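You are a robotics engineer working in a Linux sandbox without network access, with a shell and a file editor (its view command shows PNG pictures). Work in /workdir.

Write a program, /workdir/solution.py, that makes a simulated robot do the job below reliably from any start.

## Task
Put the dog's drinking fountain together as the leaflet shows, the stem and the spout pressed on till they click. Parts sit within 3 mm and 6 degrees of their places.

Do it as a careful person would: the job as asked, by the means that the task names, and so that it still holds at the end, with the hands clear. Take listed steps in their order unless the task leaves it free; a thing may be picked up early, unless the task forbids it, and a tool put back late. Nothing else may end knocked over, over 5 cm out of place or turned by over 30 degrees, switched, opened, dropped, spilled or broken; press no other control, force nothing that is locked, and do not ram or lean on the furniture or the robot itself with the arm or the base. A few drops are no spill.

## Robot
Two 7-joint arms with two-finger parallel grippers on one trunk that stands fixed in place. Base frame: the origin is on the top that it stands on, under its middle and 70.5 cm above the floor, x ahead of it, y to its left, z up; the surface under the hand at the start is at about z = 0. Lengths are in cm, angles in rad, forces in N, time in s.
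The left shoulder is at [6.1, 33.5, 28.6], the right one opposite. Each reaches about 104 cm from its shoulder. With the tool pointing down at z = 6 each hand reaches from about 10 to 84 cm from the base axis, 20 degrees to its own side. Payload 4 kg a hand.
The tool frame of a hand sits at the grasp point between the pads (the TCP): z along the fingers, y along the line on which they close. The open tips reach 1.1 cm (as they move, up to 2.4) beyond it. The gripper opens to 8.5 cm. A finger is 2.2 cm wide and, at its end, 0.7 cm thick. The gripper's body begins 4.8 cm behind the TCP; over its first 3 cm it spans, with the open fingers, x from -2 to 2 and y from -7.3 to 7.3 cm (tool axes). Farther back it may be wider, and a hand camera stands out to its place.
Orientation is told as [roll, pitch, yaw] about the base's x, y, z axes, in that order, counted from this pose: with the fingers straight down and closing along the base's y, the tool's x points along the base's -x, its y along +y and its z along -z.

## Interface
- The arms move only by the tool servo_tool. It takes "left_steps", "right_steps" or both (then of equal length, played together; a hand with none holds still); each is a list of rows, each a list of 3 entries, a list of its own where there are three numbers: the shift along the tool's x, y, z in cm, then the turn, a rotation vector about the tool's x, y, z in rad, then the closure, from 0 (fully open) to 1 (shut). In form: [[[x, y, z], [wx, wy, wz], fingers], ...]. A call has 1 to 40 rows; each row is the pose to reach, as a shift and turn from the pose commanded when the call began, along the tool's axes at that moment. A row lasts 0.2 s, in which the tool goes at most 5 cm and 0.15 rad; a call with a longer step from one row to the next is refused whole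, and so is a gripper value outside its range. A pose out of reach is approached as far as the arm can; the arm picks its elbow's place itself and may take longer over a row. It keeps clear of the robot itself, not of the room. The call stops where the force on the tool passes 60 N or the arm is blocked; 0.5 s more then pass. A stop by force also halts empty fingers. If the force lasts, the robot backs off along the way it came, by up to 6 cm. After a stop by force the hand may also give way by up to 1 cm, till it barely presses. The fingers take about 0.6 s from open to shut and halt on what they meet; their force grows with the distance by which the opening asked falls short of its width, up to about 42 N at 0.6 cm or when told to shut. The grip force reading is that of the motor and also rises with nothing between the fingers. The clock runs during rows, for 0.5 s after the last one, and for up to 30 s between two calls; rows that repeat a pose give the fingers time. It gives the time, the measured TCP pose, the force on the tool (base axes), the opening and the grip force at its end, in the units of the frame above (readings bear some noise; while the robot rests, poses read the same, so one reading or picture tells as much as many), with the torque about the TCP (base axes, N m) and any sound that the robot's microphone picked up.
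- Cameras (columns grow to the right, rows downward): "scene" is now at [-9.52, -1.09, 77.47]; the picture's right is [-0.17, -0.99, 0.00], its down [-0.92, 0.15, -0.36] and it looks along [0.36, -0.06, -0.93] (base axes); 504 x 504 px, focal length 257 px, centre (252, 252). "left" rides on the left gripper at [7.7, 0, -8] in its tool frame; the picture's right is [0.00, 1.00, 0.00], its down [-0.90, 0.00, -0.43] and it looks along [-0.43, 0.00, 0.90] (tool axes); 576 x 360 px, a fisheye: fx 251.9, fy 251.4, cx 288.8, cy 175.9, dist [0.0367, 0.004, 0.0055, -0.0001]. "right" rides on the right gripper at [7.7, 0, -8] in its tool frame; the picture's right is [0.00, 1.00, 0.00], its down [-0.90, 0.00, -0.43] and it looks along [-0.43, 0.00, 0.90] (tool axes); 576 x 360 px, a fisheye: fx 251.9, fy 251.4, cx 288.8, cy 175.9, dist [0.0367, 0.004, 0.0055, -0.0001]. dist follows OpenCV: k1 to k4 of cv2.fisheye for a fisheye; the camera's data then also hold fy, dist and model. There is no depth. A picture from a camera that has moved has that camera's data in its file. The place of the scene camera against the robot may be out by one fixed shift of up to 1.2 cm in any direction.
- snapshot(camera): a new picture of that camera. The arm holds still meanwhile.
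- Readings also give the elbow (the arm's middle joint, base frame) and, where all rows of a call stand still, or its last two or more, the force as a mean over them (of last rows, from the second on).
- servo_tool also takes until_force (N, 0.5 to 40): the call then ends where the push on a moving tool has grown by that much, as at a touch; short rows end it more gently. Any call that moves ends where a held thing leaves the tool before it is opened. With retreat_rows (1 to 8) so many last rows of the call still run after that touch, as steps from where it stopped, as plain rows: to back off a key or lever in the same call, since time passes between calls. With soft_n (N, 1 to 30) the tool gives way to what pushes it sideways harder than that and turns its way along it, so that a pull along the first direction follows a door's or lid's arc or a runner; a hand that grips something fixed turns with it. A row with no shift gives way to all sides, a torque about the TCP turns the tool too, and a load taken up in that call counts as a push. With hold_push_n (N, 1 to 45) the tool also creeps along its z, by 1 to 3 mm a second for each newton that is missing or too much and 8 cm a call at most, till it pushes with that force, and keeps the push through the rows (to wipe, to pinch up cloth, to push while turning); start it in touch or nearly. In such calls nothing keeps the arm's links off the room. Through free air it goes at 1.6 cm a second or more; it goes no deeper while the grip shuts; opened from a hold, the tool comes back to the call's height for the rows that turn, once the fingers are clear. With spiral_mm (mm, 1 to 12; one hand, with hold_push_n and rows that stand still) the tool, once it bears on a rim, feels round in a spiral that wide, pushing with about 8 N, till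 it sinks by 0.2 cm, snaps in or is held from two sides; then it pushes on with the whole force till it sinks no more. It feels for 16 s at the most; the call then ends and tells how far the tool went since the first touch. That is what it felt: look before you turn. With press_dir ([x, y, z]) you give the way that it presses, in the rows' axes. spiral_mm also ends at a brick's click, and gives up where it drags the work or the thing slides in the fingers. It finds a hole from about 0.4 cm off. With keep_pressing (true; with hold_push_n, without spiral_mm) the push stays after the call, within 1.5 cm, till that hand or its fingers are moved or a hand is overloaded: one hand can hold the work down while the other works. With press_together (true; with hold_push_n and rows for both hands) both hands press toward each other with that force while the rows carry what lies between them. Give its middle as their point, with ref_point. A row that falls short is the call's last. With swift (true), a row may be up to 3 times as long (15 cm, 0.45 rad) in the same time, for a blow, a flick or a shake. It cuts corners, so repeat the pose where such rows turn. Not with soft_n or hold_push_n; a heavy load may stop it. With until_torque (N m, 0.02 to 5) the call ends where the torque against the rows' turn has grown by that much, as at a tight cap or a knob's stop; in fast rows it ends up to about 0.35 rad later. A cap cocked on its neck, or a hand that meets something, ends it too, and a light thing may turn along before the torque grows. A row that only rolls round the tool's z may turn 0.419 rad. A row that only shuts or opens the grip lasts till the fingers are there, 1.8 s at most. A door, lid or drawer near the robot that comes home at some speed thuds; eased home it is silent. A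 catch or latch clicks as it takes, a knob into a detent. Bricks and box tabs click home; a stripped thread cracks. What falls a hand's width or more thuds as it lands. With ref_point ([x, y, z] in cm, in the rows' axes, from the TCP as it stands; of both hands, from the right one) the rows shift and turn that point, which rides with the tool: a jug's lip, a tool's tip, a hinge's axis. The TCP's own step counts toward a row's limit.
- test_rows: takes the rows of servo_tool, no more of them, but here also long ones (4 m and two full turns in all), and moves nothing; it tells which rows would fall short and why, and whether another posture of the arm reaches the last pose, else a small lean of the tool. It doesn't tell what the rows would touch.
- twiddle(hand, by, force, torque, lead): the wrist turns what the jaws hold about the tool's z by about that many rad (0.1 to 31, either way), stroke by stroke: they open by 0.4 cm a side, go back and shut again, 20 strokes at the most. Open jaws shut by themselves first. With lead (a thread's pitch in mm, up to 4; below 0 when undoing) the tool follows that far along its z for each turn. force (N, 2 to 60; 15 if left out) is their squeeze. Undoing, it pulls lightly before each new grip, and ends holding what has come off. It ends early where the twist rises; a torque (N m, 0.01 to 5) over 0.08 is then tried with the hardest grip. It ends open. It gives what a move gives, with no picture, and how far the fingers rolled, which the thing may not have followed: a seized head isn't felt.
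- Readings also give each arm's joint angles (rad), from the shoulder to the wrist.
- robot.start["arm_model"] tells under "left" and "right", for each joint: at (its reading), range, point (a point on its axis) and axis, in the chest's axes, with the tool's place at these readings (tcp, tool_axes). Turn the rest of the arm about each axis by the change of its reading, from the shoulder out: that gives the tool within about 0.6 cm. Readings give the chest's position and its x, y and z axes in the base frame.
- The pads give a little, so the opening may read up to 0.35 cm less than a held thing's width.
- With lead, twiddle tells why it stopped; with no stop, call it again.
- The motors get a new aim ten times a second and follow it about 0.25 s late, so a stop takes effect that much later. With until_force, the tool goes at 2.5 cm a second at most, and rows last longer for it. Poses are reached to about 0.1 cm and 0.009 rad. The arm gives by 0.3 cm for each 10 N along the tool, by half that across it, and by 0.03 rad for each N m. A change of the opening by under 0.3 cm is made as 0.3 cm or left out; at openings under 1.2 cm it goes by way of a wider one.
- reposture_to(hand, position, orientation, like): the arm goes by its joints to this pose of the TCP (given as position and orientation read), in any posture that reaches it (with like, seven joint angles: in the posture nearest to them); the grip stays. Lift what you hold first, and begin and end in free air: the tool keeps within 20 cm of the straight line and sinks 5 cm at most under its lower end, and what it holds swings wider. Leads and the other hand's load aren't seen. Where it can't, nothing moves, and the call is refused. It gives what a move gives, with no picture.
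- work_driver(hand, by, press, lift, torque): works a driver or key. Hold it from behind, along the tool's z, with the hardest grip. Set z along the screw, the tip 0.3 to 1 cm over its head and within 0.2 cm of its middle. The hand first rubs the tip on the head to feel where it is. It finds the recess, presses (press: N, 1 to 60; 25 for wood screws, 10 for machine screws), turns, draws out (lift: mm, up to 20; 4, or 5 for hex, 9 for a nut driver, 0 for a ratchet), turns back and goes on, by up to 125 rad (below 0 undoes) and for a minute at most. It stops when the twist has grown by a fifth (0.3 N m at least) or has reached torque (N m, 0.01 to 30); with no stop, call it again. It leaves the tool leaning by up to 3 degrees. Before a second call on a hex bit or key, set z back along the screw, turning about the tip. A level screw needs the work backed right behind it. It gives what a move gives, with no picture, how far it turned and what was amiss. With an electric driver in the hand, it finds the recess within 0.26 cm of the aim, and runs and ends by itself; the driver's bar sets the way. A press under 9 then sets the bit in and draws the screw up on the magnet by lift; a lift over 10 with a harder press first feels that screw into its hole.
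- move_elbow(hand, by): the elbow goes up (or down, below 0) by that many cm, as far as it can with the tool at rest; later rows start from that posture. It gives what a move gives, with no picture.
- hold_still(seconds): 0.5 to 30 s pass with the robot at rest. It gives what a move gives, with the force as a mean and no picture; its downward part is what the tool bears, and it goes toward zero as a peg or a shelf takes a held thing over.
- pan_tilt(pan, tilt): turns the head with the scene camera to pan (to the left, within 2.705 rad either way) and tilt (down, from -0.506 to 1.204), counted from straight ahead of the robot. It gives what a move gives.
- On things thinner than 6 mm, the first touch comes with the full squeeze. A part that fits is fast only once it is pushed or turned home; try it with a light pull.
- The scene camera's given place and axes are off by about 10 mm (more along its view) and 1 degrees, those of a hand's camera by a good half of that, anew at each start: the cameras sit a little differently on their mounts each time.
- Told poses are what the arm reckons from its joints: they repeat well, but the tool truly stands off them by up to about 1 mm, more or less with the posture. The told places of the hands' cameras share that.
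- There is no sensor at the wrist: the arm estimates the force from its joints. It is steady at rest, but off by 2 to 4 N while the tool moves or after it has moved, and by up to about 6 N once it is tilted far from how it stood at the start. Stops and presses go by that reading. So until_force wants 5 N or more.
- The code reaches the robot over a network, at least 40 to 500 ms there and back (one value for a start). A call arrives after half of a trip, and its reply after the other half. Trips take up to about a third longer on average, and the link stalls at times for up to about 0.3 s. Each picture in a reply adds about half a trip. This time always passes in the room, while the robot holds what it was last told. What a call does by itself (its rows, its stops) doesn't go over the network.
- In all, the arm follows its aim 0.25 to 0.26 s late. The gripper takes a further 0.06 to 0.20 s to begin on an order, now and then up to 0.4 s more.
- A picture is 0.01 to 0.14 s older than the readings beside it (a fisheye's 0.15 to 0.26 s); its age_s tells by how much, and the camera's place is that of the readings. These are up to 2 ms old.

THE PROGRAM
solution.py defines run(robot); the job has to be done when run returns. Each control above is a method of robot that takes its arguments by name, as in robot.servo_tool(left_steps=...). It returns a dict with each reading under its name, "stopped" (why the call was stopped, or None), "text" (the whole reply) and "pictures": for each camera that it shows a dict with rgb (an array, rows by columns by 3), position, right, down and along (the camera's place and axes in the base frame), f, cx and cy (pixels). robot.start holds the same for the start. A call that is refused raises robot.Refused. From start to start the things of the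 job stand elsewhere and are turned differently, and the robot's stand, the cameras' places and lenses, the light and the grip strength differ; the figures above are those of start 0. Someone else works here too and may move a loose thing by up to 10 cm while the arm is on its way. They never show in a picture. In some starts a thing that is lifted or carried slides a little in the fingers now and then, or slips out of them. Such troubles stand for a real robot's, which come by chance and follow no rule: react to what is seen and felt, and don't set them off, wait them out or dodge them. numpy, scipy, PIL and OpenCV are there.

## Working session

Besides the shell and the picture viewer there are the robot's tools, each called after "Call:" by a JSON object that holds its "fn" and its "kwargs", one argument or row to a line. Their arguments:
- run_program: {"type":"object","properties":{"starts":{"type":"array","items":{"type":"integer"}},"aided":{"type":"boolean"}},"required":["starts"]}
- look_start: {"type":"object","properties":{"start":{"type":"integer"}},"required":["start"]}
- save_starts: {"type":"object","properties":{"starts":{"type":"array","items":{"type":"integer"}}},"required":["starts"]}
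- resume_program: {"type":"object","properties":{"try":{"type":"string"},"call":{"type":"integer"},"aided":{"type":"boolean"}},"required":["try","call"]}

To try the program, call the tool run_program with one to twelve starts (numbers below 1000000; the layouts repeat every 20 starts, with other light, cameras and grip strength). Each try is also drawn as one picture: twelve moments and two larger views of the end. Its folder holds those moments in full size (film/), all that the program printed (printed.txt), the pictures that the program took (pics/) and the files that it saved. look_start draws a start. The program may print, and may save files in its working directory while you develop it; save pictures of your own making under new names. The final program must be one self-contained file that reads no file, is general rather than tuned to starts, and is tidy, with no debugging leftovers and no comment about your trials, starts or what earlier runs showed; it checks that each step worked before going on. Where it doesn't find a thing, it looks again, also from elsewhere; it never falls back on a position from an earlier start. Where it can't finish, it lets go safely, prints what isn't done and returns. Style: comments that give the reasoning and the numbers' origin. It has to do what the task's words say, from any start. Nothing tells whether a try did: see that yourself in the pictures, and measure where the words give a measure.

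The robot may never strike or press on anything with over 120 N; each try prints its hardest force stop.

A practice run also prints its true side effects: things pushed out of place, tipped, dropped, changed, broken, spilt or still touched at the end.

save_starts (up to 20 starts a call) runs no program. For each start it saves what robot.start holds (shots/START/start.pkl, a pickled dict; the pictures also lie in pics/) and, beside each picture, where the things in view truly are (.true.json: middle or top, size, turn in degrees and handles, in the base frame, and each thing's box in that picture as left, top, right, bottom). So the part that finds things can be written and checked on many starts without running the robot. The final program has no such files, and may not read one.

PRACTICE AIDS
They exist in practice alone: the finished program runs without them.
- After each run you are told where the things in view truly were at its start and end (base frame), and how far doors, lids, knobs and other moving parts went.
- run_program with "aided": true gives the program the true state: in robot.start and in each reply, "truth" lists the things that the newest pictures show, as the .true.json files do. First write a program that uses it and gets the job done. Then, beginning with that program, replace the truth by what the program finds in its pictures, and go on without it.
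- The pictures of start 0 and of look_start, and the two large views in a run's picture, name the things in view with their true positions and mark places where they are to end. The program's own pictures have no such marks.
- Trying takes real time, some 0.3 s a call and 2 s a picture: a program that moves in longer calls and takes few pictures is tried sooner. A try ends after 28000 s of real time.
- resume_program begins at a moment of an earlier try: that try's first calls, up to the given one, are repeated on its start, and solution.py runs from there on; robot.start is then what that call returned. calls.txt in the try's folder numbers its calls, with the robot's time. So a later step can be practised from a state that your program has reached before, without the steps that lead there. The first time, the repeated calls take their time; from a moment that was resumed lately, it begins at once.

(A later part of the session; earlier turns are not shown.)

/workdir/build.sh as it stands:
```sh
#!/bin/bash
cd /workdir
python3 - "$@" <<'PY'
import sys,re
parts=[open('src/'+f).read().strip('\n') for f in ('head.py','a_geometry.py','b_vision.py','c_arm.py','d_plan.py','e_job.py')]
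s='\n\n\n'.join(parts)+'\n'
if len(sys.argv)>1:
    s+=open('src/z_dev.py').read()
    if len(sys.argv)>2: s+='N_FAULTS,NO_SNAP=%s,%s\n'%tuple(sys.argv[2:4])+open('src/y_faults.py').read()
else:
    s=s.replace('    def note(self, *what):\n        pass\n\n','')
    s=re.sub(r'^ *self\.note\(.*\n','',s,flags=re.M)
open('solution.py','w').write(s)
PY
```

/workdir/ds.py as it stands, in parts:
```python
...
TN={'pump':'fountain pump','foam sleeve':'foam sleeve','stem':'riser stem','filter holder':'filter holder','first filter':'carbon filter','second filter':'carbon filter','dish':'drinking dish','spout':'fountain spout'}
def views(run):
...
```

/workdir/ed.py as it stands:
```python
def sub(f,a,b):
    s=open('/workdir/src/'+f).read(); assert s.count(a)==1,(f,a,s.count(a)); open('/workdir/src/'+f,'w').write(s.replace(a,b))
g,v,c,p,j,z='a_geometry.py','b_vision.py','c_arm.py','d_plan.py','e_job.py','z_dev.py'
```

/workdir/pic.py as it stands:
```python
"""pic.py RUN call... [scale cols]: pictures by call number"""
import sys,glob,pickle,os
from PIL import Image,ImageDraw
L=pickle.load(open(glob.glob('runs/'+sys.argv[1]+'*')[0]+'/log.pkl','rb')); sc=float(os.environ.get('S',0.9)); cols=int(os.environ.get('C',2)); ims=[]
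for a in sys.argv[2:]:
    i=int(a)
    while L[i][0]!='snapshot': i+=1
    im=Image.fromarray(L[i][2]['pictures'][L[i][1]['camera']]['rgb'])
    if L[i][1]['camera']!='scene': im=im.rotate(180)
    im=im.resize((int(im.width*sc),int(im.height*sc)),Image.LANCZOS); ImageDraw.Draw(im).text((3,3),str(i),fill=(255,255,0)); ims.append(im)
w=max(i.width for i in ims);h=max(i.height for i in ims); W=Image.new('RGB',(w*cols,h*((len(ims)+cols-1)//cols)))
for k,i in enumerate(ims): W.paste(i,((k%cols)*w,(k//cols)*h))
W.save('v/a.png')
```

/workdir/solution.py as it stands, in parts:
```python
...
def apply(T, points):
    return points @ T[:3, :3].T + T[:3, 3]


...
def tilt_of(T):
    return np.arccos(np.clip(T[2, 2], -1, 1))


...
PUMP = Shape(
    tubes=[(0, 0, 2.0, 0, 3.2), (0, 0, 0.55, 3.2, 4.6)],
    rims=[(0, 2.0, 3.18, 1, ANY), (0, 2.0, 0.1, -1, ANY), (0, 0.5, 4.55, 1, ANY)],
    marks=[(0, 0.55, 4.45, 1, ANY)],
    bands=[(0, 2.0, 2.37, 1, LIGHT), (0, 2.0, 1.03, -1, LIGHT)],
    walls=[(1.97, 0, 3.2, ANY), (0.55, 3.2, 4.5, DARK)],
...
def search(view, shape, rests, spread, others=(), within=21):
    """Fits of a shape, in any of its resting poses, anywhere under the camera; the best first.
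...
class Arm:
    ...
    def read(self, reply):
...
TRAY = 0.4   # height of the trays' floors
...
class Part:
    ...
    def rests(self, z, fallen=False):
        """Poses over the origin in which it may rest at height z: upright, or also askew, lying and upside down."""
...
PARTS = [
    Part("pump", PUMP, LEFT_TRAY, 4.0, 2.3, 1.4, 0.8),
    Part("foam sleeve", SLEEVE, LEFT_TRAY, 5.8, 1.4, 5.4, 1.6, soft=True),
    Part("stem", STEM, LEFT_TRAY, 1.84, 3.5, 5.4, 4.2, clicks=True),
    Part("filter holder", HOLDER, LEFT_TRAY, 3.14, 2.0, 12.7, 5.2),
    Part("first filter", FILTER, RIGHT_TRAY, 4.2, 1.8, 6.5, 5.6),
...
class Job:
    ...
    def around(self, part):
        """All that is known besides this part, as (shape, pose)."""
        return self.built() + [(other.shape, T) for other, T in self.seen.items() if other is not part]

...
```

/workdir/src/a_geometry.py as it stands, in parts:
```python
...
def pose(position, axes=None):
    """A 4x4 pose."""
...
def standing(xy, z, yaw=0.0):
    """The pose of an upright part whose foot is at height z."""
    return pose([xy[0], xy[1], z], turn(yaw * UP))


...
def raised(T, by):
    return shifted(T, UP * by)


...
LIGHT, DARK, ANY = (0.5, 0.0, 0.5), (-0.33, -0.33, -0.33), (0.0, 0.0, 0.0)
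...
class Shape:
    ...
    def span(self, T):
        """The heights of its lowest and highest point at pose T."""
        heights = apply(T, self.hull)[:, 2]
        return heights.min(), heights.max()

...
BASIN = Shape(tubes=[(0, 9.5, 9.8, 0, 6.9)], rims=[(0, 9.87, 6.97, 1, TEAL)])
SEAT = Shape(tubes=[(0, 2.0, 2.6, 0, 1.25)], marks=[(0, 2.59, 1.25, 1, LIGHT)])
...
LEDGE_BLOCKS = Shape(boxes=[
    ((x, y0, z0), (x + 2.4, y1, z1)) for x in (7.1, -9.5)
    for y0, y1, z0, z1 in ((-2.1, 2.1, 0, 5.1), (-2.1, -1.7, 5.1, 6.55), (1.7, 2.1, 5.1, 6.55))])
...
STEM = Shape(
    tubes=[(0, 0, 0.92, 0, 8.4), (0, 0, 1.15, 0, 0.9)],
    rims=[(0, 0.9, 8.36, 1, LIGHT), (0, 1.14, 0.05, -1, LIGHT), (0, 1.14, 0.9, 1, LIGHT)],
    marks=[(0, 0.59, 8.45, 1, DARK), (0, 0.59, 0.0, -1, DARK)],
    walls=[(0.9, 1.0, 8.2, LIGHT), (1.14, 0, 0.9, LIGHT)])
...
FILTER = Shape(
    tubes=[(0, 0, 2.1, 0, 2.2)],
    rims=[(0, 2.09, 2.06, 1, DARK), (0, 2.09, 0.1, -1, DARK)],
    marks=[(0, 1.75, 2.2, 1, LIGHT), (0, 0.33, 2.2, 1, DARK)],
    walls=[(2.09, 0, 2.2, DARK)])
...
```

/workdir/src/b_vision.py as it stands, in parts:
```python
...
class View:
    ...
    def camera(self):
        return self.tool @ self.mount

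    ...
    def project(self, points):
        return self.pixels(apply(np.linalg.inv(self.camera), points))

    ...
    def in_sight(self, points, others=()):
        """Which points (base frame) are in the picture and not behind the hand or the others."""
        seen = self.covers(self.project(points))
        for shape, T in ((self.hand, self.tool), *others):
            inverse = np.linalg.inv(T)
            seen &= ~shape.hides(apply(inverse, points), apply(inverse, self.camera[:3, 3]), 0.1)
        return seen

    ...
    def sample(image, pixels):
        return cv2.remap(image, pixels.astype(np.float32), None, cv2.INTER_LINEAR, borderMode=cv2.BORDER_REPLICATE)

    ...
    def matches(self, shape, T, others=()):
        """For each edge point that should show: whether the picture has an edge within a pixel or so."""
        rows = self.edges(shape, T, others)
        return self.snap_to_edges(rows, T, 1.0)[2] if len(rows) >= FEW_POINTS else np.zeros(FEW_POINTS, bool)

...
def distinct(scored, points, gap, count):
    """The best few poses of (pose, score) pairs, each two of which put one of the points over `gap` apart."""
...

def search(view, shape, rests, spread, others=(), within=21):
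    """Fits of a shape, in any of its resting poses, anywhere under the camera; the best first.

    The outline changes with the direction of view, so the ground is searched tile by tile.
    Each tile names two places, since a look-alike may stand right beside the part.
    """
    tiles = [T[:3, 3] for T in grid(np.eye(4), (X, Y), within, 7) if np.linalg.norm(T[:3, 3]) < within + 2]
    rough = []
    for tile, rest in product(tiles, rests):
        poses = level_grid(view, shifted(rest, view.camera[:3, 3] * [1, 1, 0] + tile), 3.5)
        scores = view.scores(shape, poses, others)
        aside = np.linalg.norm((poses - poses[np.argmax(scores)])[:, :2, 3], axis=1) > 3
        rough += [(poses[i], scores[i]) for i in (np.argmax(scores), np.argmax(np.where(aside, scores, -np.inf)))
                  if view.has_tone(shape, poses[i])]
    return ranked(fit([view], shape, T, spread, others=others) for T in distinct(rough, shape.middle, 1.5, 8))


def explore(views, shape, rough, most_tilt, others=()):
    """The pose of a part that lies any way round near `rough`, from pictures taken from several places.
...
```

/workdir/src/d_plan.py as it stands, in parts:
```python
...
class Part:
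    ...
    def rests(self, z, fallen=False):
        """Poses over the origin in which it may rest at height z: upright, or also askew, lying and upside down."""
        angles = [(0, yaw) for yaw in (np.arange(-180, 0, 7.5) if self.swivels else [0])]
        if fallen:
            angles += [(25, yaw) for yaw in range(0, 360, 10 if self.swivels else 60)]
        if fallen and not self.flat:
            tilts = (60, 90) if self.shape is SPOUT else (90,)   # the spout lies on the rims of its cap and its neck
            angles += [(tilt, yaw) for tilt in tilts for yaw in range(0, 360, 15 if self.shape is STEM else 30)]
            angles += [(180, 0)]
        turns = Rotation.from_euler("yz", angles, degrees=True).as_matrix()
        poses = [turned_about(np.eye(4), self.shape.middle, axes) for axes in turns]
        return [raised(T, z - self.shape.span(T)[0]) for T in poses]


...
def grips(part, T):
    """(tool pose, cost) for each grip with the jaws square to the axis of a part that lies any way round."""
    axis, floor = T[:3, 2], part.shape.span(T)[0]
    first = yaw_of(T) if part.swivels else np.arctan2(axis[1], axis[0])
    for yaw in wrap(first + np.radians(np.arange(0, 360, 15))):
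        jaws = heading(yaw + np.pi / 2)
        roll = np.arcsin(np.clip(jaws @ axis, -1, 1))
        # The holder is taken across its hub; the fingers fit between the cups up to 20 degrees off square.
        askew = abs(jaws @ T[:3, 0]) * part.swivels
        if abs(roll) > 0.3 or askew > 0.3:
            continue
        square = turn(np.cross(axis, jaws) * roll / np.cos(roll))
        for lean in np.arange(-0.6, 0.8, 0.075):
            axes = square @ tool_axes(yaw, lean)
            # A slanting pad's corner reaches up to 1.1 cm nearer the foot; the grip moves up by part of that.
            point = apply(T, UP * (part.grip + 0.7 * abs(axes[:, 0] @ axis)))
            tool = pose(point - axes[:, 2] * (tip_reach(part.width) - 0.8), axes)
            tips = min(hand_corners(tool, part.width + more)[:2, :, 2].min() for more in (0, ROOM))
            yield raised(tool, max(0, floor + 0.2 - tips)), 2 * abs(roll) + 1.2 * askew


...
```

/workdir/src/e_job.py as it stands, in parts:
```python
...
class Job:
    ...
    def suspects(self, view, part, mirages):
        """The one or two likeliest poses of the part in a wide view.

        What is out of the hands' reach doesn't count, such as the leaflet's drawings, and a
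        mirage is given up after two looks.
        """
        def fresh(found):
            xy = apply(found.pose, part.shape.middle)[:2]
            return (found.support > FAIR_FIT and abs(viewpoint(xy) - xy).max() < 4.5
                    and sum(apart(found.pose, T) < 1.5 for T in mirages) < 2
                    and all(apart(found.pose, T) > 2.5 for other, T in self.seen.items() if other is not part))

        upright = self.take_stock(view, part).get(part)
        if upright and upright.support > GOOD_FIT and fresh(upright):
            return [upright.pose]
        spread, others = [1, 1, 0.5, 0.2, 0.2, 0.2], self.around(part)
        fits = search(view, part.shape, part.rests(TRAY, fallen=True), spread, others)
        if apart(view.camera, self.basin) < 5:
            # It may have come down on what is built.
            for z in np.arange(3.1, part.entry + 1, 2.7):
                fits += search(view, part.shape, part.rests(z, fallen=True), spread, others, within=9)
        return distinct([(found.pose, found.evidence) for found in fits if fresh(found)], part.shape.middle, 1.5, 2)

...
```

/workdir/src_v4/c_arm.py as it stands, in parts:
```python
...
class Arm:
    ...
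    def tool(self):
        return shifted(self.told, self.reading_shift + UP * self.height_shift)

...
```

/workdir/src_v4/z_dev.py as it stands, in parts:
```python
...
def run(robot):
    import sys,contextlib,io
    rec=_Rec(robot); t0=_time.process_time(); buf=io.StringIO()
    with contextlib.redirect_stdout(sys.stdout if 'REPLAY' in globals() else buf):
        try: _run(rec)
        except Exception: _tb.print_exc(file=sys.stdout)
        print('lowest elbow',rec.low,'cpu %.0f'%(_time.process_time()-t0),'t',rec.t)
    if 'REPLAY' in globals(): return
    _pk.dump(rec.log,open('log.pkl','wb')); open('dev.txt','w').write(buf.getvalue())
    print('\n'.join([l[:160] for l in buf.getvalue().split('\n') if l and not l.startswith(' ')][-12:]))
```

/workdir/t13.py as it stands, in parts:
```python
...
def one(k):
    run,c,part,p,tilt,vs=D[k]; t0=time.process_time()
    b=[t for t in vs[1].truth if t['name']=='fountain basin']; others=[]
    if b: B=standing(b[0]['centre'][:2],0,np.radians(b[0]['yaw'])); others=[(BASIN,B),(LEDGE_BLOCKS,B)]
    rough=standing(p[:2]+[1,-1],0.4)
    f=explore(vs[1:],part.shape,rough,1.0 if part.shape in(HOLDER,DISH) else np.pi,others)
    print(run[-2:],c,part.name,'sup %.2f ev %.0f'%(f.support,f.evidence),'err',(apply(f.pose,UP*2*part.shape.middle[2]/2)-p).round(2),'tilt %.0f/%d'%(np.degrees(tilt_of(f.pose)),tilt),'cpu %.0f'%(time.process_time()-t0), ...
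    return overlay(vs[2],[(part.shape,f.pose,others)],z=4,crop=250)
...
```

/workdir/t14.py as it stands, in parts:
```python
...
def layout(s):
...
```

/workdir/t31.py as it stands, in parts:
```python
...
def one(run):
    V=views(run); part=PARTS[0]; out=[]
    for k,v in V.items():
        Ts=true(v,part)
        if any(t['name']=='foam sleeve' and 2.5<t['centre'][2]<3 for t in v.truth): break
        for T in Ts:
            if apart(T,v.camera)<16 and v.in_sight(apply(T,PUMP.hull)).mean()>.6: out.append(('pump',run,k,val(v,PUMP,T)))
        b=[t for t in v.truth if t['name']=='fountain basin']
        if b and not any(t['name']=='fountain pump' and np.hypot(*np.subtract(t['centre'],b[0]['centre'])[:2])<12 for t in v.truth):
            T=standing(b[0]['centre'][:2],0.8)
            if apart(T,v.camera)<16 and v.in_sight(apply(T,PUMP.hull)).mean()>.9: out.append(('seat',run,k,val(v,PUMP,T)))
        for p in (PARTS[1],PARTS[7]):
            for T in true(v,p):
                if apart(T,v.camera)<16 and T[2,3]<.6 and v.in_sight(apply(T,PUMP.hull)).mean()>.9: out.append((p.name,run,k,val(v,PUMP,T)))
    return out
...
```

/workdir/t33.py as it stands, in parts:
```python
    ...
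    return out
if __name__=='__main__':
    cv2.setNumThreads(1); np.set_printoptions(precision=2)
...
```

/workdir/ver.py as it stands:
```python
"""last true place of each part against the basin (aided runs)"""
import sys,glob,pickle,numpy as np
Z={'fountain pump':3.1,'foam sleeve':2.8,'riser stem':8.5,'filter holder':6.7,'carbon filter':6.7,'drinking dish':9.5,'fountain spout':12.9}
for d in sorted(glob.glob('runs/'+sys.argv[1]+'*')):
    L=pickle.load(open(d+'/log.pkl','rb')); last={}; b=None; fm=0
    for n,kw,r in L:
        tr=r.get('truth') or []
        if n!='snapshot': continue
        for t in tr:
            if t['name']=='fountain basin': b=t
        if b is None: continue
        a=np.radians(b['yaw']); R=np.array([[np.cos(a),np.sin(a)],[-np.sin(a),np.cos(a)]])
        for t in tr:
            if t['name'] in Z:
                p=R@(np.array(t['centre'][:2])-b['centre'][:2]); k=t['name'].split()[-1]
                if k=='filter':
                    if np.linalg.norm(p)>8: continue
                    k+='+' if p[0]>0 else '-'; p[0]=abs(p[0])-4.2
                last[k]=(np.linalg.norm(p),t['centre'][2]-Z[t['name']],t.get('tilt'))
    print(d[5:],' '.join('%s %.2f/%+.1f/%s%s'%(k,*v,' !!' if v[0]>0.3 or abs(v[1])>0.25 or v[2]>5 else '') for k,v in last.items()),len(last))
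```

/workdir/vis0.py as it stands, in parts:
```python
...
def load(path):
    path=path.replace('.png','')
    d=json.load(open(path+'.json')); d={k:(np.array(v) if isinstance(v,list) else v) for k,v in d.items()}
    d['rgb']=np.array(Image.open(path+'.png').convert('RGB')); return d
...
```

```bash
cd /workdir && python3 ver.py 028 | grep '!!\|[0-7]$'; sed -n '/close first filter/,$p' runs/028_start2037/dev.txt | grep -v "repost\|spot \(dish\|spout\)\|basin\|mate" | cut -c1-150 | sed -n 4,48p
```

```text
028_start2037 pump 0.00/+0.0/0 sleeve 0.00/+0.0/0 holder 0.10/+0.0/0 dish 40.30/-7.8/0 !! stem 0.00/+0.0/0 spout 21.67/-10.9/0 !! filter+ 0.08/+0.0/0 7
  .233 confirm first filter 0.93 [ 19.08 -29.32   0.4 ] err [-0.12 -0.02  0.  ] tilt 0/0
  .237 grip first filter 0.94 [-0.77 -0.    3.47] err [-0.09 -0.03 -0.09] tilt 1/0
  .239 grip first filter 0.90 [-0.79 -0.01  3.49] err [-0.12 -0.01 -0.13] tilt 1/1
  .241 down first filter short -0.13 F [0.4 0.2 0.5] at [23.11 -7.62  5.47] yaw -1.25 lean 0.37
  .247 close first filter 0.82 [23.22 -7.65  5.58] err [-0.16  0.05 -0.02] tilt 1/0
  .253 close second filter 0.16 [ 21.3  -22.18   2.99] err [ -3.18 -14.45  -3.89] tilt 100/0
  .255 explore second filter 0.51 [ 21.18 -21.71   1.7 ] err [ -3.28 -14.    -5.28] tilt 105/0
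  .255 plan second filter left yaw -0.00 lean -0.38 cost 6.61 [ 18.25 -21.7    2.38]
  .258 confirm second filter 0.22 [ 22.24 -21.64   1.7 ] err [ -2.22 -13.93  -5.28] tilt 105/0
the second filter isn't where it was seen
  .264 spot second filter 0.54 [ 21.08 -22.15   1.7 ] err [ -3.38 -14.44  -5.28] tilt 105/0
  .268 close second filter 0.24 [ 21.56 -21.6    1.99] err [ -2.94 -13.88  -4.79] tilt 94/0
  .270 explore second filter 0.55 [ 19.48 -23.83   0.86] err [ -3.94 -15.04  -5.96] tilt 96/0
  .270 plan second filter left yaw -1.55 lean -0.15 cost 6.98 [ 19.43 -21.14   2.  ]
  .273 confirm second filter 0.16 [ 19.51 -23.4    0.86] err [ -3.91 -14.61  -5.96] tilt 96/0
the second filter isn't where it was seen
  .277 spot second filter 0.51 [ 19.54 -23.43   0.86] err [ -3.88 -14.63  -5.96] tilt 96/0
  .281 close second filter 0.35 [ 21.22 -21.69   3.32] err [ -3.25 -13.95  -3.6 ] tilt 102/0
  .283 explore second filter 0.51 [ 19.44 -23.79   1.11] err [ -3.97 -15.    -5.71] tilt 96/0
  .283 plan second filter left yaw -1.56 lean -0.15 cost 8.49 [ 19.42 -21.09   2.24]
  .287 confirm second filter 0.15 [ 18.58 -23.4    1.11] err [ -4.83 -14.61  -5.71] tilt 96/0
the second filter isn't where it was seen
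  .291 spot second filter 0.54 [ 19.56 -23.52   1.11] err [ -3.84 -14.73  -5.71] tilt 96/0
  .295 close second filter 0.22 [ 21.5  -21.38   2.43] err [ -3.   -13.68  -4.18] tilt 85/0
  .297 explore second filter 0.45 [ 19.51 -23.55   2.94] err [ -3.91 -14.77  -3.98] tilt 102/0
  .299 spot second filter 0.51 [ 19.52 -23.65   1.11] err [ -3.89 -14.86  -5.71] tilt 96/0
  .303 close second filter 0.19 [ 21.4  -21.94   2.18] err [ -3.1  -14.23  -4.43] tilt 85/0
  .305 explore second filter 0.46 [ 21.23 -22.21   1.34] err [ -3.24 -14.49  -5.61] tilt 103/0
  .311 close second filter 0.00 [23.08 -7.7   5.53] err [-0.21  0.04 -0.07] tilt 6/0
  .313 explore second filter 0.52 [22.47 -8.34  5.85] err [-0.56 -0.28  0.12] tilt 28/0
  .313 plan second filter right yaw 0.77 lean -0.15 cost 5.83 [23.05 -7.77  9.21]
  .315 confirm second filter 0.57 [21.88 -9.09  5.85] err [-1.15 -1.04  0.12] tilt 28/0
  .316 confirm second filter 0.58 [21.83 -9.06  5.85] err [-1.2  -1.    0.12] tilt 28/0
  .318 confirm second filter 0.55 [22.65 -8.19  5.85] err [-0.39 -0.13  0.12] tilt 28/0
the second filter isn't where it was seen
  .325 close second filter 0.26 [ 21.54 -21.76   2.73] err [ -2.96 -14.05  -4.03] tilt 93/0
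  .327 explore second filter 0.45 [ 19.42 -23.17   1.1 ] err [ -3.98 -14.49  -6.11] tilt 118/0
  .333 close second filter 0.19 [ 21.57 -22.15   2.15] err [ -2.93 -14.43  -4.54] tilt 90/0
  .335 explore second filter 0.53 [ 21.16 -21.68   1.66] err [ -3.31 -13.97  -5.32] tilt 105/0
  .335 plan second filter left yaw -0.01 lean -0.45 cost 8.57 [ 18.13 -21.65   2.31]
  .339 confirm second filter 0.20 [ 22.09 -21.63   1.66] err [ -2.37 -13.92  -5.32] tilt 105/0
the second filter isn't where it was seen
  .349 close second filter 0.15 [ 21.42 -21.63   2.03] err [ -3.08 -13.92  -4.54] tilt 83/0
  .351 explore second filter 0.52 [ 21.24 -21.64   1.42] err [ -3.23 -13.94  -5.54] tilt 104/0
  .351 plan second filter left yaw -0.01 lean -0.45 cost 10.07 [ 18.21 -21.63   2.11]
```

```bash
cd /workdir && grep "filter" runs/028_start2037/dev.txt | grep -v "holder" | cut -c1-140 | head -22; python3 - <<'EOF'
import pickle
L=pickle.load(open('/workdir/runs/028_start2037/log.pkl','rb')); last=None
for i,(n,kw,r) in enumerate(L[:260]):
    if n=='snapshot':
        f=sorted((t['centre'],t.get('tilt')) for t in r['truth'] if t['name']=='carbon filter')
        if f and f!=last and kw['camera']=='right': print(i,r['time'] if 'time' in r else '',f); last=f
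EOF
```

```text
  .15 spot first filter 1.00 [ 19.02 -29.34   0.4 ] err [-0.18 -0.04  0.  ] tilt 0/0
  .15 spot second filter 0.98 [ 28.01 -29.16   0.4 ] err [-0.19  0.04  0.  ] tilt 0/0
  .225 spot first filter 1.00 [ 19.06 -29.25   0.4 ] err [-0.14  0.05  0.  ] tilt 0/0
  .229 close first filter 1.00 [ 19.12 -29.27   0.33] err [-0.09  0.01 -0.07] tilt 1/0
  .229 plan first filter right yaw 0.26 lean 0.37 cost 1.85 [ 19.6  -29.19   3.78]
  .231 confirm first filter 0.99 [ 19.08 -29.32   0.4 ] err [-0.12 -0.02  0.  ] tilt 0/0
  .233 confirm first filter 0.93 [ 19.08 -29.32   0.4 ] err [-0.12 -0.02  0.  ] tilt 0/0
  .237 grip first filter 0.94 [-0.77 -0.    3.47] err [-0.09 -0.03 -0.09] tilt 1/0
  .239 grip first filter 0.90 [-0.79 -0.01  3.49] err [-0.12 -0.01 -0.13] tilt 1/1
  .241 down first filter short -0.13 F [0.4 0.2 0.5] at [23.11 -7.62  5.47] yaw -1.25 lean 0.37
  .247 close first filter 0.82 [23.22 -7.65  5.58] err [-0.16  0.05 -0.02] tilt 1/0
  .253 close second filter 0.16 [ 21.3  -22.18   2.99] err [ -3.18 -14.45  -3.89] tilt 100/0
  .255 explore second filter 0.51 [ 21.18 -21.71   1.7 ] err [ -3.28 -14.    -5.28] tilt 105/0
  .255 plan second filter left yaw -0.00 lean -0.38 cost 6.61 [ 18.25 -21.7    2.38]
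  .258 confirm second filter 0.22 [ 22.24 -21.64   1.7 ] err [ -2.22 -13.93  -5.28] tilt 105/0
the second filter isn't where it was seen
  .264 spot second filter 0.54 [ 21.08 -22.15   1.7 ] err [ -3.38 -14.44  -5.28] tilt 105/0
  .268 close second filter 0.24 [ 21.56 -21.6    1.99] err [ -2.94 -13.88  -4.79] tilt 94/0
  .270 explore second filter 0.55 [ 19.48 -23.83   0.86] err [ -3.94 -15.04  -5.96] tilt 96/0
  .270 plan second filter left yaw -1.55 lean -0.15 cost 6.98 [ 19.43 -21.14   2.  ]
  .273 confirm second filter 0.16 [ 19.51 -23.4    0.86] err [ -3.91 -14.61  -5.96] tilt 96/0
the second filter isn't where it was seen
7  [([19.2, -29.3, 1.5], 0), ([28.2, -29.2, 1.5], 0)]
103  [([19.2, -29.3, 1.5], 0), ([21.9, 24.2, 2.5], 90)]
123  [([17.5, 20.9, 2.5], 90), ([19.2, -29.3, 1.5], 0)]
237  [([17.5, 20.9, 2.5], 90), ([24.9, -12.1, 15.6], 0)]
239  [([17.5, 20.9, 2.5], 90), ([23.2, -7.6, 8.5], 1)]
245  [([17.5, 20.9, 2.5], 90), ([23.4, -7.7, 6.7], 0)]
```

```bash
cd /workdir && sed -n '1,/close stem/p' runs/028_start2037/dev.txt | grep -v "repost\|spot \(dish\|spout\|stem\|foam\|filter h\)\|basin\|mate\|calib" | cut -c1-140 | sed -n 3,44p
```

```text
  .26 spot pump 0.89 [20.3  25.65  0.4 ] err [ 0.   -0.05 -0.  ] tilt 0/0
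  .30 close pump 0.84 [20.32 25.64  0.29] err [ 0.01 -0.05 -0.11] tilt 0/0
  .30 plan pump left yaw -0.00 lean 0.30 cost 1.31 [20.74 25.66  4.29]
  .32 confirm pump 0.87 [20.24 25.64  0.4 ] err [-0.06 -0.06 -0.  ] tilt 0/0
  .34 confirm pump 0.99 [20.22 25.61  0.4 ] err [-0.08 -0.09 -0.  ] tilt 0/0
   #36 t=75.2 ['stopped in row 6 (left hand): the held thing left the tool; the commanded pose is now the measured one']
  .39 grip pump 0.04 [-0.71  0.03  3.84] err [  9.05 -33.11  10.74] tilt 1/90
the pump has left the fingers
  .41 spot pump 0.80 [42.74 12.34  0.4 ] err [ 23.04 -17.26   0.3 ] tilt 0/90
  .45 close pump 0.49 [43.93 12.94  2.15] err [ 22.02 -16.33   0.28] tilt 77/90
  .47 explore pump 0.57 [43.69 12.97  3.45] err [ 21.72 -16.43   1.34] tilt 83/90
  .47 plan pump left yaw -0.09 lean -0.53 cost 5.27 [40.15 13.28  5.06]
  .49 confirm pump 0.67 [43.54 12.8   3.45] err [ 21.57 -16.61   1.34] tilt 83/90
something is in the way of the fingers at the pump
  .53 spot pump 0.52 [43.29 13.13  3.45] err [ 21.31 -16.28   1.34] tilt 83/90
  .57 close pump 0.56 [43.89 12.91  3.09] err [ 21.92 -16.63   1.05] tilt 81/90
  .59 explore pump 0.60 [43.81 12.97  3.5 ] err [ 21.82 -16.57   1.36] tilt 84/90
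  .59 plan pump left yaw -0.02 lean -0.60 cost 6.57 [40.18 13.06  5.01]
  .61 confirm pump 0.60 [43.94 12.93  3.5 ] err [ 21.95 -16.61   1.36] tilt 84/90
something is in the way of the fingers at the pump
  .65 spot pump 0.52 [43.56 13.89  3.5 ] err [ 21.57 -15.65   1.36] tilt 84/90
  .69 close pump 0.40 [44.5  32.38  3.33] err [22.82  1.63  0.66] tilt 97/90
  .71 explore pump 0.55 [41.98 34.94  1.95] err [23.15  5.9   1.6 ] tilt 27/90
  .71 plan pump left yaw 0.15 lean -0.14 cost 8.32 [42.75 35.86  5.73]
  .73 confirm pump 0.60 [42.69 34.8   1.95] err [23.86  5.76  1.6 ] tilt 27/90
  .74 confirm pump 0.60 [42.68 34.81  1.95] err [23.85  5.78  1.6 ] tilt 27/90
something is in the way of the fingers at the pump
  .83 spot pump 0.68 [43.32 34.54  1.95] err [24.49  5.5   1.6 ] tilt 27/90
  .87 close pump 0.34 [ 28.26 -25.7    0.18] err [  8.43 -55.08   0.07] tilt 7/90
  .89 explore pump 0.67 [ 27.28 -29.26  -0.13] err [  8.14 -58.51  -0.33] tilt 17/90
  .89 plan pump right yaw -1.58 lean -0.00 cost 4.50 [ 28.22 -28.89   3.57]
  .91 confirm pump 0.73 [ 27.64 -28.94  -0.13] err [  8.5  -58.2   -0.33] tilt 17/90
  .92 confirm pump 0.80 [ 27.66 -28.95  -0.13] err [  8.52 -58.2   -0.33] tilt 17/90
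  .94 confirm pump 0.63 [ 27.64 -28.49  -0.13] err [  8.5  -57.75  -0.33] tilt 17/90
  .95 setdown pump right ('yaw 0.50 lean 0.15 tilt 0.00', array([20.31, 25.66,  0.4 ]))
  .105 close pump 0.45 [20.43 26.79  3.02] err [ 0.73 -2.81  2.92] tilt 0/90
  .107 explore pump 0.77 [19.92 27.38  2.52] err [-0.12  0.05  0.01] tilt 93/90
  .107 plan pump right yaw -1.42 lean 0.15 cost 7.94 [19.51 30.12  3.81]
  .109 confirm pump 0.77 [19.96 27.42  2.52] err [-0.08  0.09  0.01] tilt 93/90
  .111 confirm pump 0.75 [19.9  27.5   2.52] err [-0.14  0.17  0.01] tilt 93/90
  .112 setdown pump right ('yaw 1.00 lean 0.19 tilt 1.57', array([21.56, 27.59,  2.38]))
  .125 close pump 0.23 [21.78 28.59  6.39] err [-0.17 -1.34  3.57] tilt 93/0
```

```bash
cd /workdir && S=0.9 C=2 python3 pic.py 028_start2037 41 45 87 105; grep "^   #" runs/028_start2037/dev.txt | head -12 | cut -c1-200
```

```text
   #36 t=75.2 ['stopped in row 6 (left hand): the held thing left the tool; the commanded pose is now the measured one']
   #189 t=495.3 ['heard: snap']
   #386 t=1121.2 ['stopped in row 2 (right hand): the held thing left the tool; the commanded pose is now the measured one']
```

View /workdir/v/a.png

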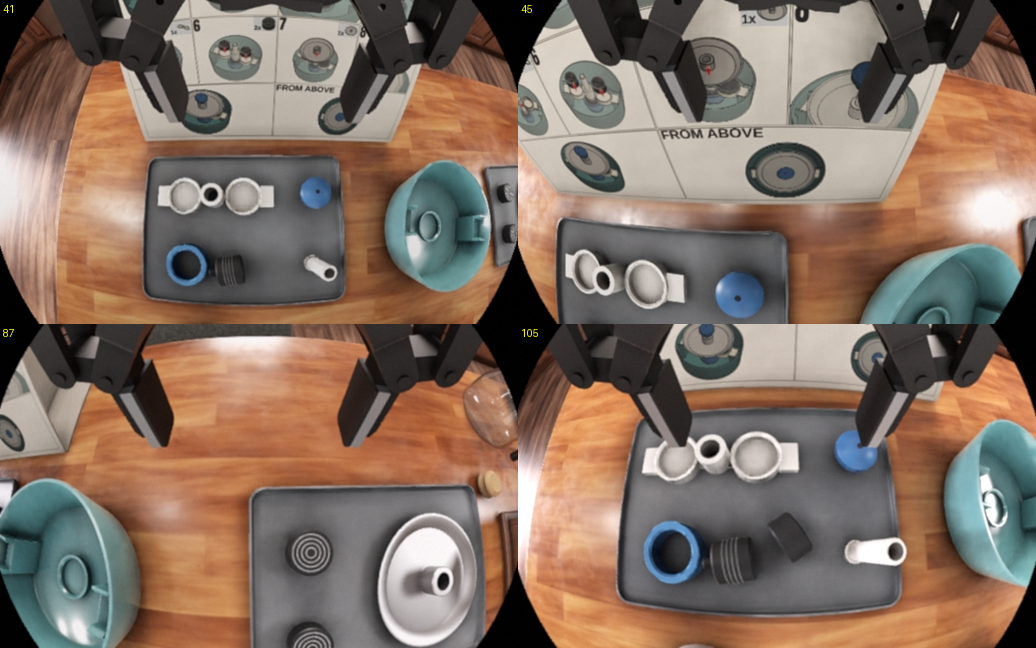

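```bash
cd /workdir
python3 - <<'EOF'
import glob,re,numpy as np
T={};F={}
for d in sorted(glob.glob('runs/02[1-8]_*')):
    txt=open(d+'/dev.txt').read()
    for m in re.finditer(r'^  \.(\d+) explore ([a-z ]+?) (\d\.\d+) \[(.*?)\] (?:err \[(.*?)\] tilt (\d+)/(\d+))?',txt,re.M):
        e=np.linalg.norm(np.array(m[5].split(),float)) if m[5] else 99
        (T if e<1.2 else F).setdefault(m[2].replace('first ','').replace('second ',''),[]).append((float(m[3]),d[5:8]+'/'+d[14:]+':'+m[1],m[7]))
for n in T:
    print(n,'TRUE',len(T[n]),' '.join('%.2f'%s+('(%s t%s)'%(w,t) if s<.7 else '') for s,w,t in sorted(T[n])[:9]))
    print('   FALSE',len(F.get(n,[])),' '.join('%.2f'%s for s,w,t in sorted(F.get(n,[]))[::-1][:12]))
EOF
cat > t34.py <<'EOF'
from t14 import *
import solution as S
V=views('028_start2037'); job=layout(17); part=PARTS[0]; job.seen.pop(part); old=S.distinct
def spy(scored,p,g,c):
    sc=dict((id(T),s) for T,s in scored); k=old(scored,p,g,16); print([(*apply(T,PUMP.middle)[:2].round(0).tolist(),round(np.degrees(tilt_of(T))),round(float(sc[id(T)]))) for T in k]); return k[:c]
S.distinct=spy
v=V[41]; print([t for t in v.truth if 'pump' in t['name']][0])
for f in S.search(v,PUMP,part.rests(TRAY,True),[1,1,.5,.2,.2,.2],job.around(part)): print(apply(f.pose,PUMP.middle).round(1),round(np.degrees(tilt_of(f.pose))),round(f.support,2),f.evidence)
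EOF
python3 t34.py
```

```text
filter holder TRUE 3 0.88 0.90 0.92
   FALSE 0 
spout TRUE 12 0.76 0.78 0.79 0.79 0.90 0.91 0.96 0.97 1.00
   FALSE 29 0.55 0.51 0.49 0.48 0.47 0.47 0.47 0.46 0.46 0.46 0.46 0.44
foam sleeve TRUE 5 0.92 0.95 0.98 0.99 0.99
   FALSE 4 0.36 0.36 0.32 0.27
dish TRUE 3 0.91 0.92 0.94
   FALSE 0 
pump TRUE 17 0.68(024/34:51 t0) 0.68(024/34:59 t0) 0.68(024/34:75 t0) 0.68(024/34:95 t0) 0.73 0.76 0.77 0.80 0.82
   FALSE 7 0.67 0.60 0.57 0.55 0.43 0.00 0.00
filter TRUE 6 0.50(028/2037:398 t90) 0.52(028/2037:313 t0) 0.64(028/2037:449 t0) 0.96 0.99 1.00
   FALSE 18 0.57 0.55 0.54 0.53 0.52 0.52 0.51 0.51 0.49 0.47 0.46 0.45
stem TRUE 23 0.82 0.84 0.84 0.84 0.85 0.86 0.87 0.87 0.87
   FALSE 5 0.43 0.38 0.34 0.33 0.31
{'name': 'fountain pump', 'centre': [19.7, 29.6, 2.4], 'size': [4.0, 4.0, 4.6], 'yaw': -171.0, 'tilt': 90, 'foot_top_z': [0.2, 4.7]}
[(21.0, 35.0, 25, 58), (41.0, 13.0, 90, 52), (44.0, 31.0, 90, 51), (42.0, 31.0, 90, 45), (44.0, 12.0, 90, 45), (42.0, 35.0, 90, 44), (43.0, 37.0, 90, 40), (30.0, 31.0, 0, 39), (44.0, 10.0, 90, 35), (40.0, 34.0, 25, 34), (20.0, 16.0, 0, 34), (44.0, 39.0, 90, 33), (43.0, 35.0, 25, 33), (29.0, 33.0, 90, 31), (17.0, 15.0, 25, 30), (17.0, 38.0, 25, 29)]
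[29.7 31.3  2.7] 6 0.71 18.5
[41.4 13.4  2.4] 75 0.61 12.5
[20.5 34.7  3.7] 27 0.56 7.0
[43.7 31.5  2.5] 103 0.54 6.0
[42.1 31.7  2.4] 98 0.54 6.0
[43.  36.5  2.4] 94 0.55 3.0
[43.6 11.5  2.5] 92 0.55 2.5
[41.7 35.1  2.4] 101 0.47 -4.0
```

```bash
cd /workdir && cat > mk35.py <<'EOF'
"""dataset of wide views with a fallen part"""
from ds import *
C=[]
for d in sorted(glob.glob('runs/02[0-8]_*')):
    run=d[5:]
    try: V=views(run)
    except Exception as e: continue
    done=[]
    for k,v in V.items():
        if not 21<v.tool[2,3]<27: continue
        for t in v.truth:
            if t['name'] in TN.values() and t.get('tilt',0)>10 and np.hypot(*(np.array(t['centre'][:2])-v.camera[:2,3]))<15 and any(b['name']=='fountain basin' for b in v.truth):
                key=(t['name'],t['centre'])
                if sum(a==key for a in done)<2: done.append(key); C.append((run,k,v,t))
pickle.dump(C,open('fallen.pkl','wb')); print(len(C))
from collections import Counter; print(Counter((t['name'].split()[-1],int(round(t['tilt']/45)*45)) for *_,t in C))
EOF
python3 mk35.py; cat > t35.py <<'EOF'
"""suspects() on fallen parts"""
from ds import *
from multiprocessing import Pool
import time
C=pickle.load(open('fallen.pkl','rb'))
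def state(v,t):
    job=Job.__new__(Job); job.note=lambda *a:None; job.placed={}; job.seen={}; job.spots={}; job.load=None; job.clicked=set()
    b=[b for b in v.truth if b['name']=='fountain basin'][0]; job.basin=standing(b['centre'][:2],0,np.radians(b['yaw']))
    part=None; used=[]
    for p in PARTS:
        L=[u for u in v.truth if u['name']==TN[p.name] and u not in used]
        home=[u for u in L if abs(u['centre'][2]-p.shape.middle[2]-p.seat)<.4 and u.get('tilt',0)<5]
        if part is None and t in L and not home: part=p; used.append(t); continue
        u=(home or [u for u in L if u is not t] or [None])[0]
        if u is None:
            if part is None and p.shape is not FILTER: job.placed[p]=standing((0,0),p.seat)
            continue
        used.append(u); T=standing(u['centre'][:2],u['centre'][2]-p.shape.middle[2],np.radians(u['yaw']))
        if home: job.placed[p]=np.linalg.inv(job.basin)@T
        elif u.get('tilt',0)<5: job.seen[p]=T
    job.placed={p:job.placed.get(p,standing((0,0),p.seat)) for p in PARTS[:PARTS.index(part)]}; job.spots[part]=standing(part.tray,TRAY)
    return job,part
def one(i):
    run,k,v,t=C[i]; v.brightness=np.median(v.soft[60:300:4,120:456:4]); job,part=state(v,t); t0=time.process_time()
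    S=job.suspects(v,part,[]); d=[np.linalg.norm((apply(T,part.shape.middle)-t['centre'])[:2]) for T in S]
    return t['name'].split()[-1],next((j for j,x in enumerate(d) if x<2),None),len(S),'%s:%d t%d z%.0f'%(run.replace('_start','/'),k,t['tilt'],t['centre'][2]),time.process_time()-t0
if __name__=='__main__':
    cv2.setNumThreads(1)
    with Pool(2) as P: R=P.map(one,[i for i in range(len(C)) if len(sys.argv)<2 or C[i][3]['name'].split()[-1] in sys.argv[1:]],1)
    for n in dict.fromkeys(r[0] for r in R):
        E=[r for r in R if r[0]==n]; print(n,len(E),'first',sum(r[1]==0 for r in E),'later',sum(bool(r[1]) for r in E),'cpu %.0f'%max(r[4] for r in E),'missed',[r[3] for r in E if r[1] is None][:8])
EOF
time python3 t35.py
```

```text
42
Counter({('filter', 0): 8, ('stem', 90): 6, ('pump', 90): 6, ('sleeve', 0): 5, ('filter', 180): 3, ('filter', 45): 3, ('spout', 45): 3, ('spout', 180): 2, ('spout', 90): 2, ('filter', 90): 2, ('spout', 135): 1, ('holder', 45): 1})
sleeve 5 first 5 later 0 cpu 7 missed []
stem 6 first 6 later 0 cpu 17 missed []
filter 16 first 4 later 1 cpu 9 missed ['020/17:128 t166 z2', '020/18:145 t46 z3', '020/19:124 t161 z2', '020/19:132 t161 z2', '020/41:124 t12 z2', '020/41:141 t12 z2', '023/41:154 t21 z2', '025/34:208 t31 z2']
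spout 8 first 6 later 0 cpu 25 missed ['024/26:282 t75 z20', '024/26:294 t75 z20']
pump 6 first 3 later 0 cpu 7 missed ['026/34:41 t90 z2', '028/2037:41 t90 z2', '028/2037:53 t90 z2']
holder 1 first 1 later 0 cpu 31 missed []
real	2m42.759s
user	5m13.476s
sys	0m4.054s
```

```bash
cd /workdir && cat > t36.py <<'EOF'
"""blob map on the ground"""
from t35 import *
from scipy import ndimage
def blobs(view,cue,z,within=21):
    steps=np.arange(-within,within,0.25)
    P=np.stack([*np.meshgrid(steps+view.camera[0,3],steps+view.camera[1,3],indexing='ij'),np.full((len(steps),)*2,z)],-1)
    rgb=view.sample(view.soft,view.project(P))
    m=(rgb@cue)/(rgb.mean(-1)+40)
    disc=lambda r:cv2.getStructuringElement(cv2.MORPH_ELLIPSE,(2*r+1,)*2)
    m=cv2.morphologyEx(m.astype(np.float32),cv2.MORPH_OPEN,disc(4))
    m=cv2.morphologyEx(m,cv2.MORPH_TOPHAT,disc(14)); m=cv2.GaussianBlur(m,(0,0),3)
    pk=(m==ndimage.maximum_filter(m,13))&view.in_sight(P.reshape(-1,3)).reshape(m.shape)
    o=np.argsort(-m[pk]); return P[pk][o],m[pk][o],m
ims=[]
for run,k,v,t in C:
    n=t['name'].split()[-1]
    if n not in('pump','filter'): continue
    P,s,m=blobs(v,np.array(DARK),t['centre'][2]); d=np.linalg.norm(P[:,:2]-t['centre'][:2],axis=1); j=np.argmin(d)
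    print(n,run[:3]+'/'+run[9:],k,t['tilt'],'z',t['centre'][2],'rank',j,'d %.1f s %.2f'%(d[j],s[j]),s[:4].round(2))
    im=v.rgb.astype(np.uint8); u=v.project(np.array(t['centre'])).astype(int); ims.append(cv2.resize(cv2.getRectSubPix(im,(70,70),tuple(map(float,u))),(140,140),interpolation=cv2.INTER_CUBIC))
ims+=[0*ims[0]]*(-len(ims)%8)
from PIL import Image; Image.fromarray(np.vstack([np.hstack(ims[i:i+8]) for i in range(0,len(ims),8)])).save('v/a.png')
EOF
python3 t36.py
```

```text
filter 020/17 128 166 z 2.3 rank 1 d 0.4 s 0.17 [0.18 0.17 0.11 0.09]
pump 020/18 37 90 z 2.0 rank 0 d 0.9 s 0.07 [0.07 0.06 0.05 0.05]
pump 020/18 79 90 z 2.0 rank 1 d 1.9 s 0.11 [0.18 0.11 0.07 0.07]
filter 020/18 123 12 z 2.3 rank 14 d 2.0 s 0.04 [0.18 0.09 0.07 0.07]
filter 020/18 145 11 z 2.3 rank 1 d 5.7 s 0.10 [0.17 0.1  0.1  0.08]
filter 020/18 145 46 z 3.0 rank 1 d 2.0 s 0.11 [0.16 0.11 0.09 0.06]
filter 020/19 124 161 z 2.1 rank 0 d 0.1 s 0.12 [0.12 0.08 0.07 0.06]
filter 020/19 132 161 z 2.1 rank 0 d 0.3 s 0.15 [0.15 0.09 0.08 0.05]
filter 020/19 146 13 z 2.3 rank 0 d 2.6 s 0.13 [0.13 0.13 0.09 0.07]
filter 020/19 198 12 z 2.3 rank 1 d 2.9 s 0.13 [0.14 0.13 0.09 0.09]
filter 020/41 124 12 z 2.3 rank 15 d 1.6 s 0.04 [0.22 0.16 0.08 0.07]
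filter 020/41 141 12 z 2.3 rank 4 d 2.1 s 0.06 [0.09 0.07 0.06 0.06]
filter 023/41 154 21 z 2.1 rank 4 d 2.3 s 0.05 [0.08 0.07 0.05 0.05]
filter 023/41 180 21 z 2.1 rank 5 d 2.0 s 0.05 [0.07 0.06 0.06 0.05]
filter 025/34 208 31 z 2.3 rank 3 d 2.7 s 0.04 [0.08 0.06 0.06 0.04]
filter 025/34 234 31 z 2.3 rank 3 d 2.6 s 0.04 [0.08 0.06 0.06 0.04]
pump 026/34 41 90 z 2.4 rank 2 d 1.6 s 0.08 [0.2  0.1  0.08 0.07]
pump 026/34 43 90 z 2.4 rank 2 d 1.3 s 0.08 [0.19 0.09 0.08 0.07]
pump 028/2037 41 90 z 2.4 rank 4 d 2.1 s 0.09 [0.24 0.12 0.1  0.1 ]
pump 028/2037 53 90 z 2.4 rank 2 d 2.1 s 0.09 [0.22 0.11 0.09 0.09]
filter 028/2037 148 90 z 2.5 rank 1 d 0.7 s 0.12 [0.23 0.12 0.11 0.1 ]
filter 028/2037 172 90 z 2.5 rank 0 d 0.2 s 0.14 [0.14 0.11 0.1  0.08]
```

View /workdir/v/a.png

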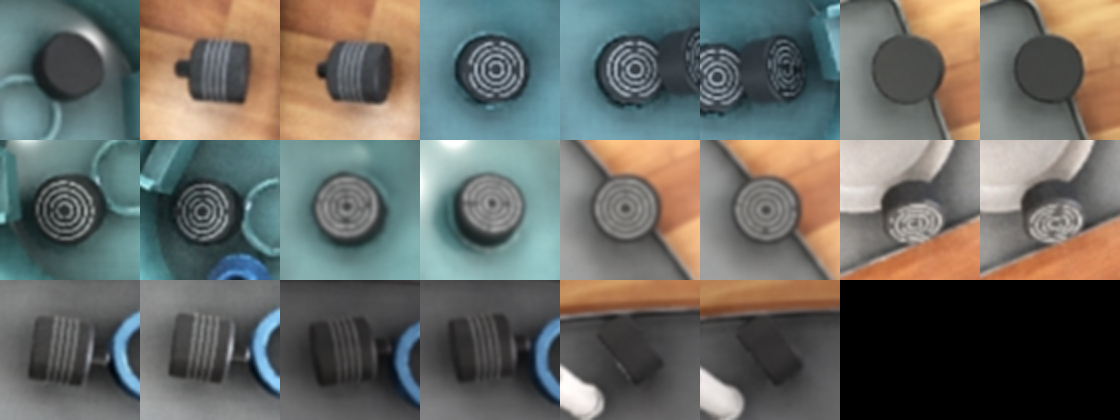

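```bash
cd /workdir
python3 - <<'EOF'
from ed import *
sub(v,"distinct(rough, shape.middle, 1.5, 8))","distinct(rough, shape.middle, 1.5, count))")
sub(v,"def search(view, shape, rests, spread, others=(), within=21):","def search(view, shape, rests, spread, others=(), within=21, count=8):")
sub(j,"fits = search(view, part.shape, part.rests(TRAY, fallen=True), spread, others)","fits = search(view, part.shape, part.rests(TRAY, fallen=True), spread, others, count=40)")
sub(j,"spread, others, within=9)","spread, others, within=9, count=12)")
sub(p,"range(0, 360, 15 if self.shape is STEM else 30)","range(0, 360, 15)")
s=open('t35.py').read().replace("    S=job.suspects","    job.take_stock=lambda *a:{}; S=job.suspects"); open('t35.py','w').write(s)
EOF
./build.sh dev; time python3 t35.py pump filter
cat > mk37.py <<'EOF'
from ds import *
C=[]
for d in sorted(glob.glob('runs/02[1-8]_*')):
    run=d[5:]; txt=open(d+'/dev.txt').read()
    M=list(re.finditer(r'^  \.(\d+) explore ([a-z ]+?) (\d\.\d+) \[(.*?)\] (?:err \[(.*?)\] tilt (\d+)/(\d+))?',txt,re.M))
    if not M: continue
    V=views(run); ks=sorted(V); seen=[]
    for m in M:
        c=int(m[1]); i=ks.index(c); vs=[V[ks[i-1]],V[ks[i-2]],V[c]]; part=next(p for p in PARTS if p.name==m[2])
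        e=np.array(m[5].split(),float) if m[5] else None
        L=[t for t in vs[0].truth if t['name']==TN[part.name] and np.hypot(*(t['centre'][:2]-vs[0].camera[:2,3]))<4]
        t=L[0] if L else None; foot=np.array(m[4].split(),float)
        if t is None and float(m[3])<.45: continue
        key=(part.name,tuple(t['centre']) if t else tuple((foot[:2]/2).round()))
        if key in seen: continue
        seen.append(key); C.append((run,c,vs,PARTS.index(part),t,foot,float(m[3])))
pickle.dump(C,open('explore.pkl','wb')); print(len(C),sum(c[4] is None for c in C))
EOF
python3 mk37.py
```

```text
filter 16 first 8 later 3 cpu 15 missed ['020/17:128 t166 z2', '020/18:123 t12 z2', '020/18:145 t46 z3', '020/41:141 t12 z2', '028/2037:148 t90 z2']
pump 6 first 6 later 0 cpu 12 missed []
70 18
real	2m3.960s
user	3m59.177s
sys	0m5.213s
```

```bash
cd /workdir && cat > t37.py <<'EOF'
"""3-view explore: true parts against mirages"""
from ds import *
from multiprocessing import Pool
C=pickle.load(open('explore.pkl','rb')); SH={TN[p.name]:p.shape for p in PARTS}
def one(i):
    run,c,vs,k,t,foot,s0=C[i]; part=PARTS[k]; v=vs[0]; others=[]
    for w in vs: w.brightness=np.median(w.soft[60:300:4,120:456:4])
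    for u in v.truth:
        T=standing(u['centre'][:2],0,np.radians(u.get('yaw',0)))
        if u['name']=='fountain basin': others+=[(s,T) for s in (BASIN,SEAT,LEDGE_BLOCKS)]
        elif u['name'] in SH and u is not t and u.get('tilt',0)<5: others.append((SH[u['name']],raised(T,u['centre'][2]-SH[u['name']].middle[2])))
    rough=pose([*(t['centre'][:2] if t else foot[:2]),(t['centre'][2] if t else 2.4)]+np.array([.7,-.7,0])-part.shape.middle)
    f=explore(vs,part.shape,rough,1.0 if part.flat else np.pi,others)
    e=np.linalg.norm(apply(f.pose,part.shape.middle)-t['centre']) if t else -1
    return part.name.split()[-1],'%s:%d'%(run.replace('_start','/'),c),f.support,[round(float(w.matches(part.shape,f.pose,others).mean()),2) for w in vs],part.shape.span(f.pose)[0],e,np.degrees(tilt_of(f.pose)),t and t['tilt'],f.pose,others
if __name__=='__main__':
    cv2.setNumThreads(1); I=[i for i in range(len(C)) if len(sys.argv)<2 or PARTS[C[i][3]].name.split()[-1] in sys.argv[1:]]
    with Pool(2) as P: R=P.map(one,I,1)
    pickle.dump(list(zip(I,[r[-2:] for r in R])),open('t37.pkl','wb'))
    for i,r in sorted(zip(I,R),key=lambda a:(a[1][0],a[1][2])):
        if r[5]<0 and r[2]>.5 or r[5]>=0 and (r[2]<.76 or r[5]>.5 or abs(r[6]-r[7])>15): print(i,r[0],r[1],'sup %.2f'%r[2],r[3],'low %.1f err %.1f tilt %.0f/%s'%r[4:8])
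EOF
time python3 t37.py
```

```text
68 filter 028/2037:497 sup 0.50 [0.55, 0.35, 0.62] low 2.3 err -1.0 tilt 54/None
64 filter 028/2037:398 sup 0.66 [0.71, 0.61, 0.66] low 0.1 err -1.0 tilt 89/None
56 pump 028/2037:47 sup 0.61 [0.71, 0.61, 0.51] low 1.6 err -1.0 tilt 84/None
58 pump 028/2037:89 sup 0.66 [0.6, 0.84, 0.51] low -0.8 err -1.0 tilt 28/None
59 pump 028/2037:107 sup 0.77 [0.82, 0.75, 0.73] low 0.4 err -1.0 tilt 93/None
20 sleeve 024/26:75 sup 0.95 [0.99, 0.93, 0.94] low 0.3 err 0.0 tilt 179/0
real	8m34.471s
user	15m34.767s
sys	1m3.917s
```

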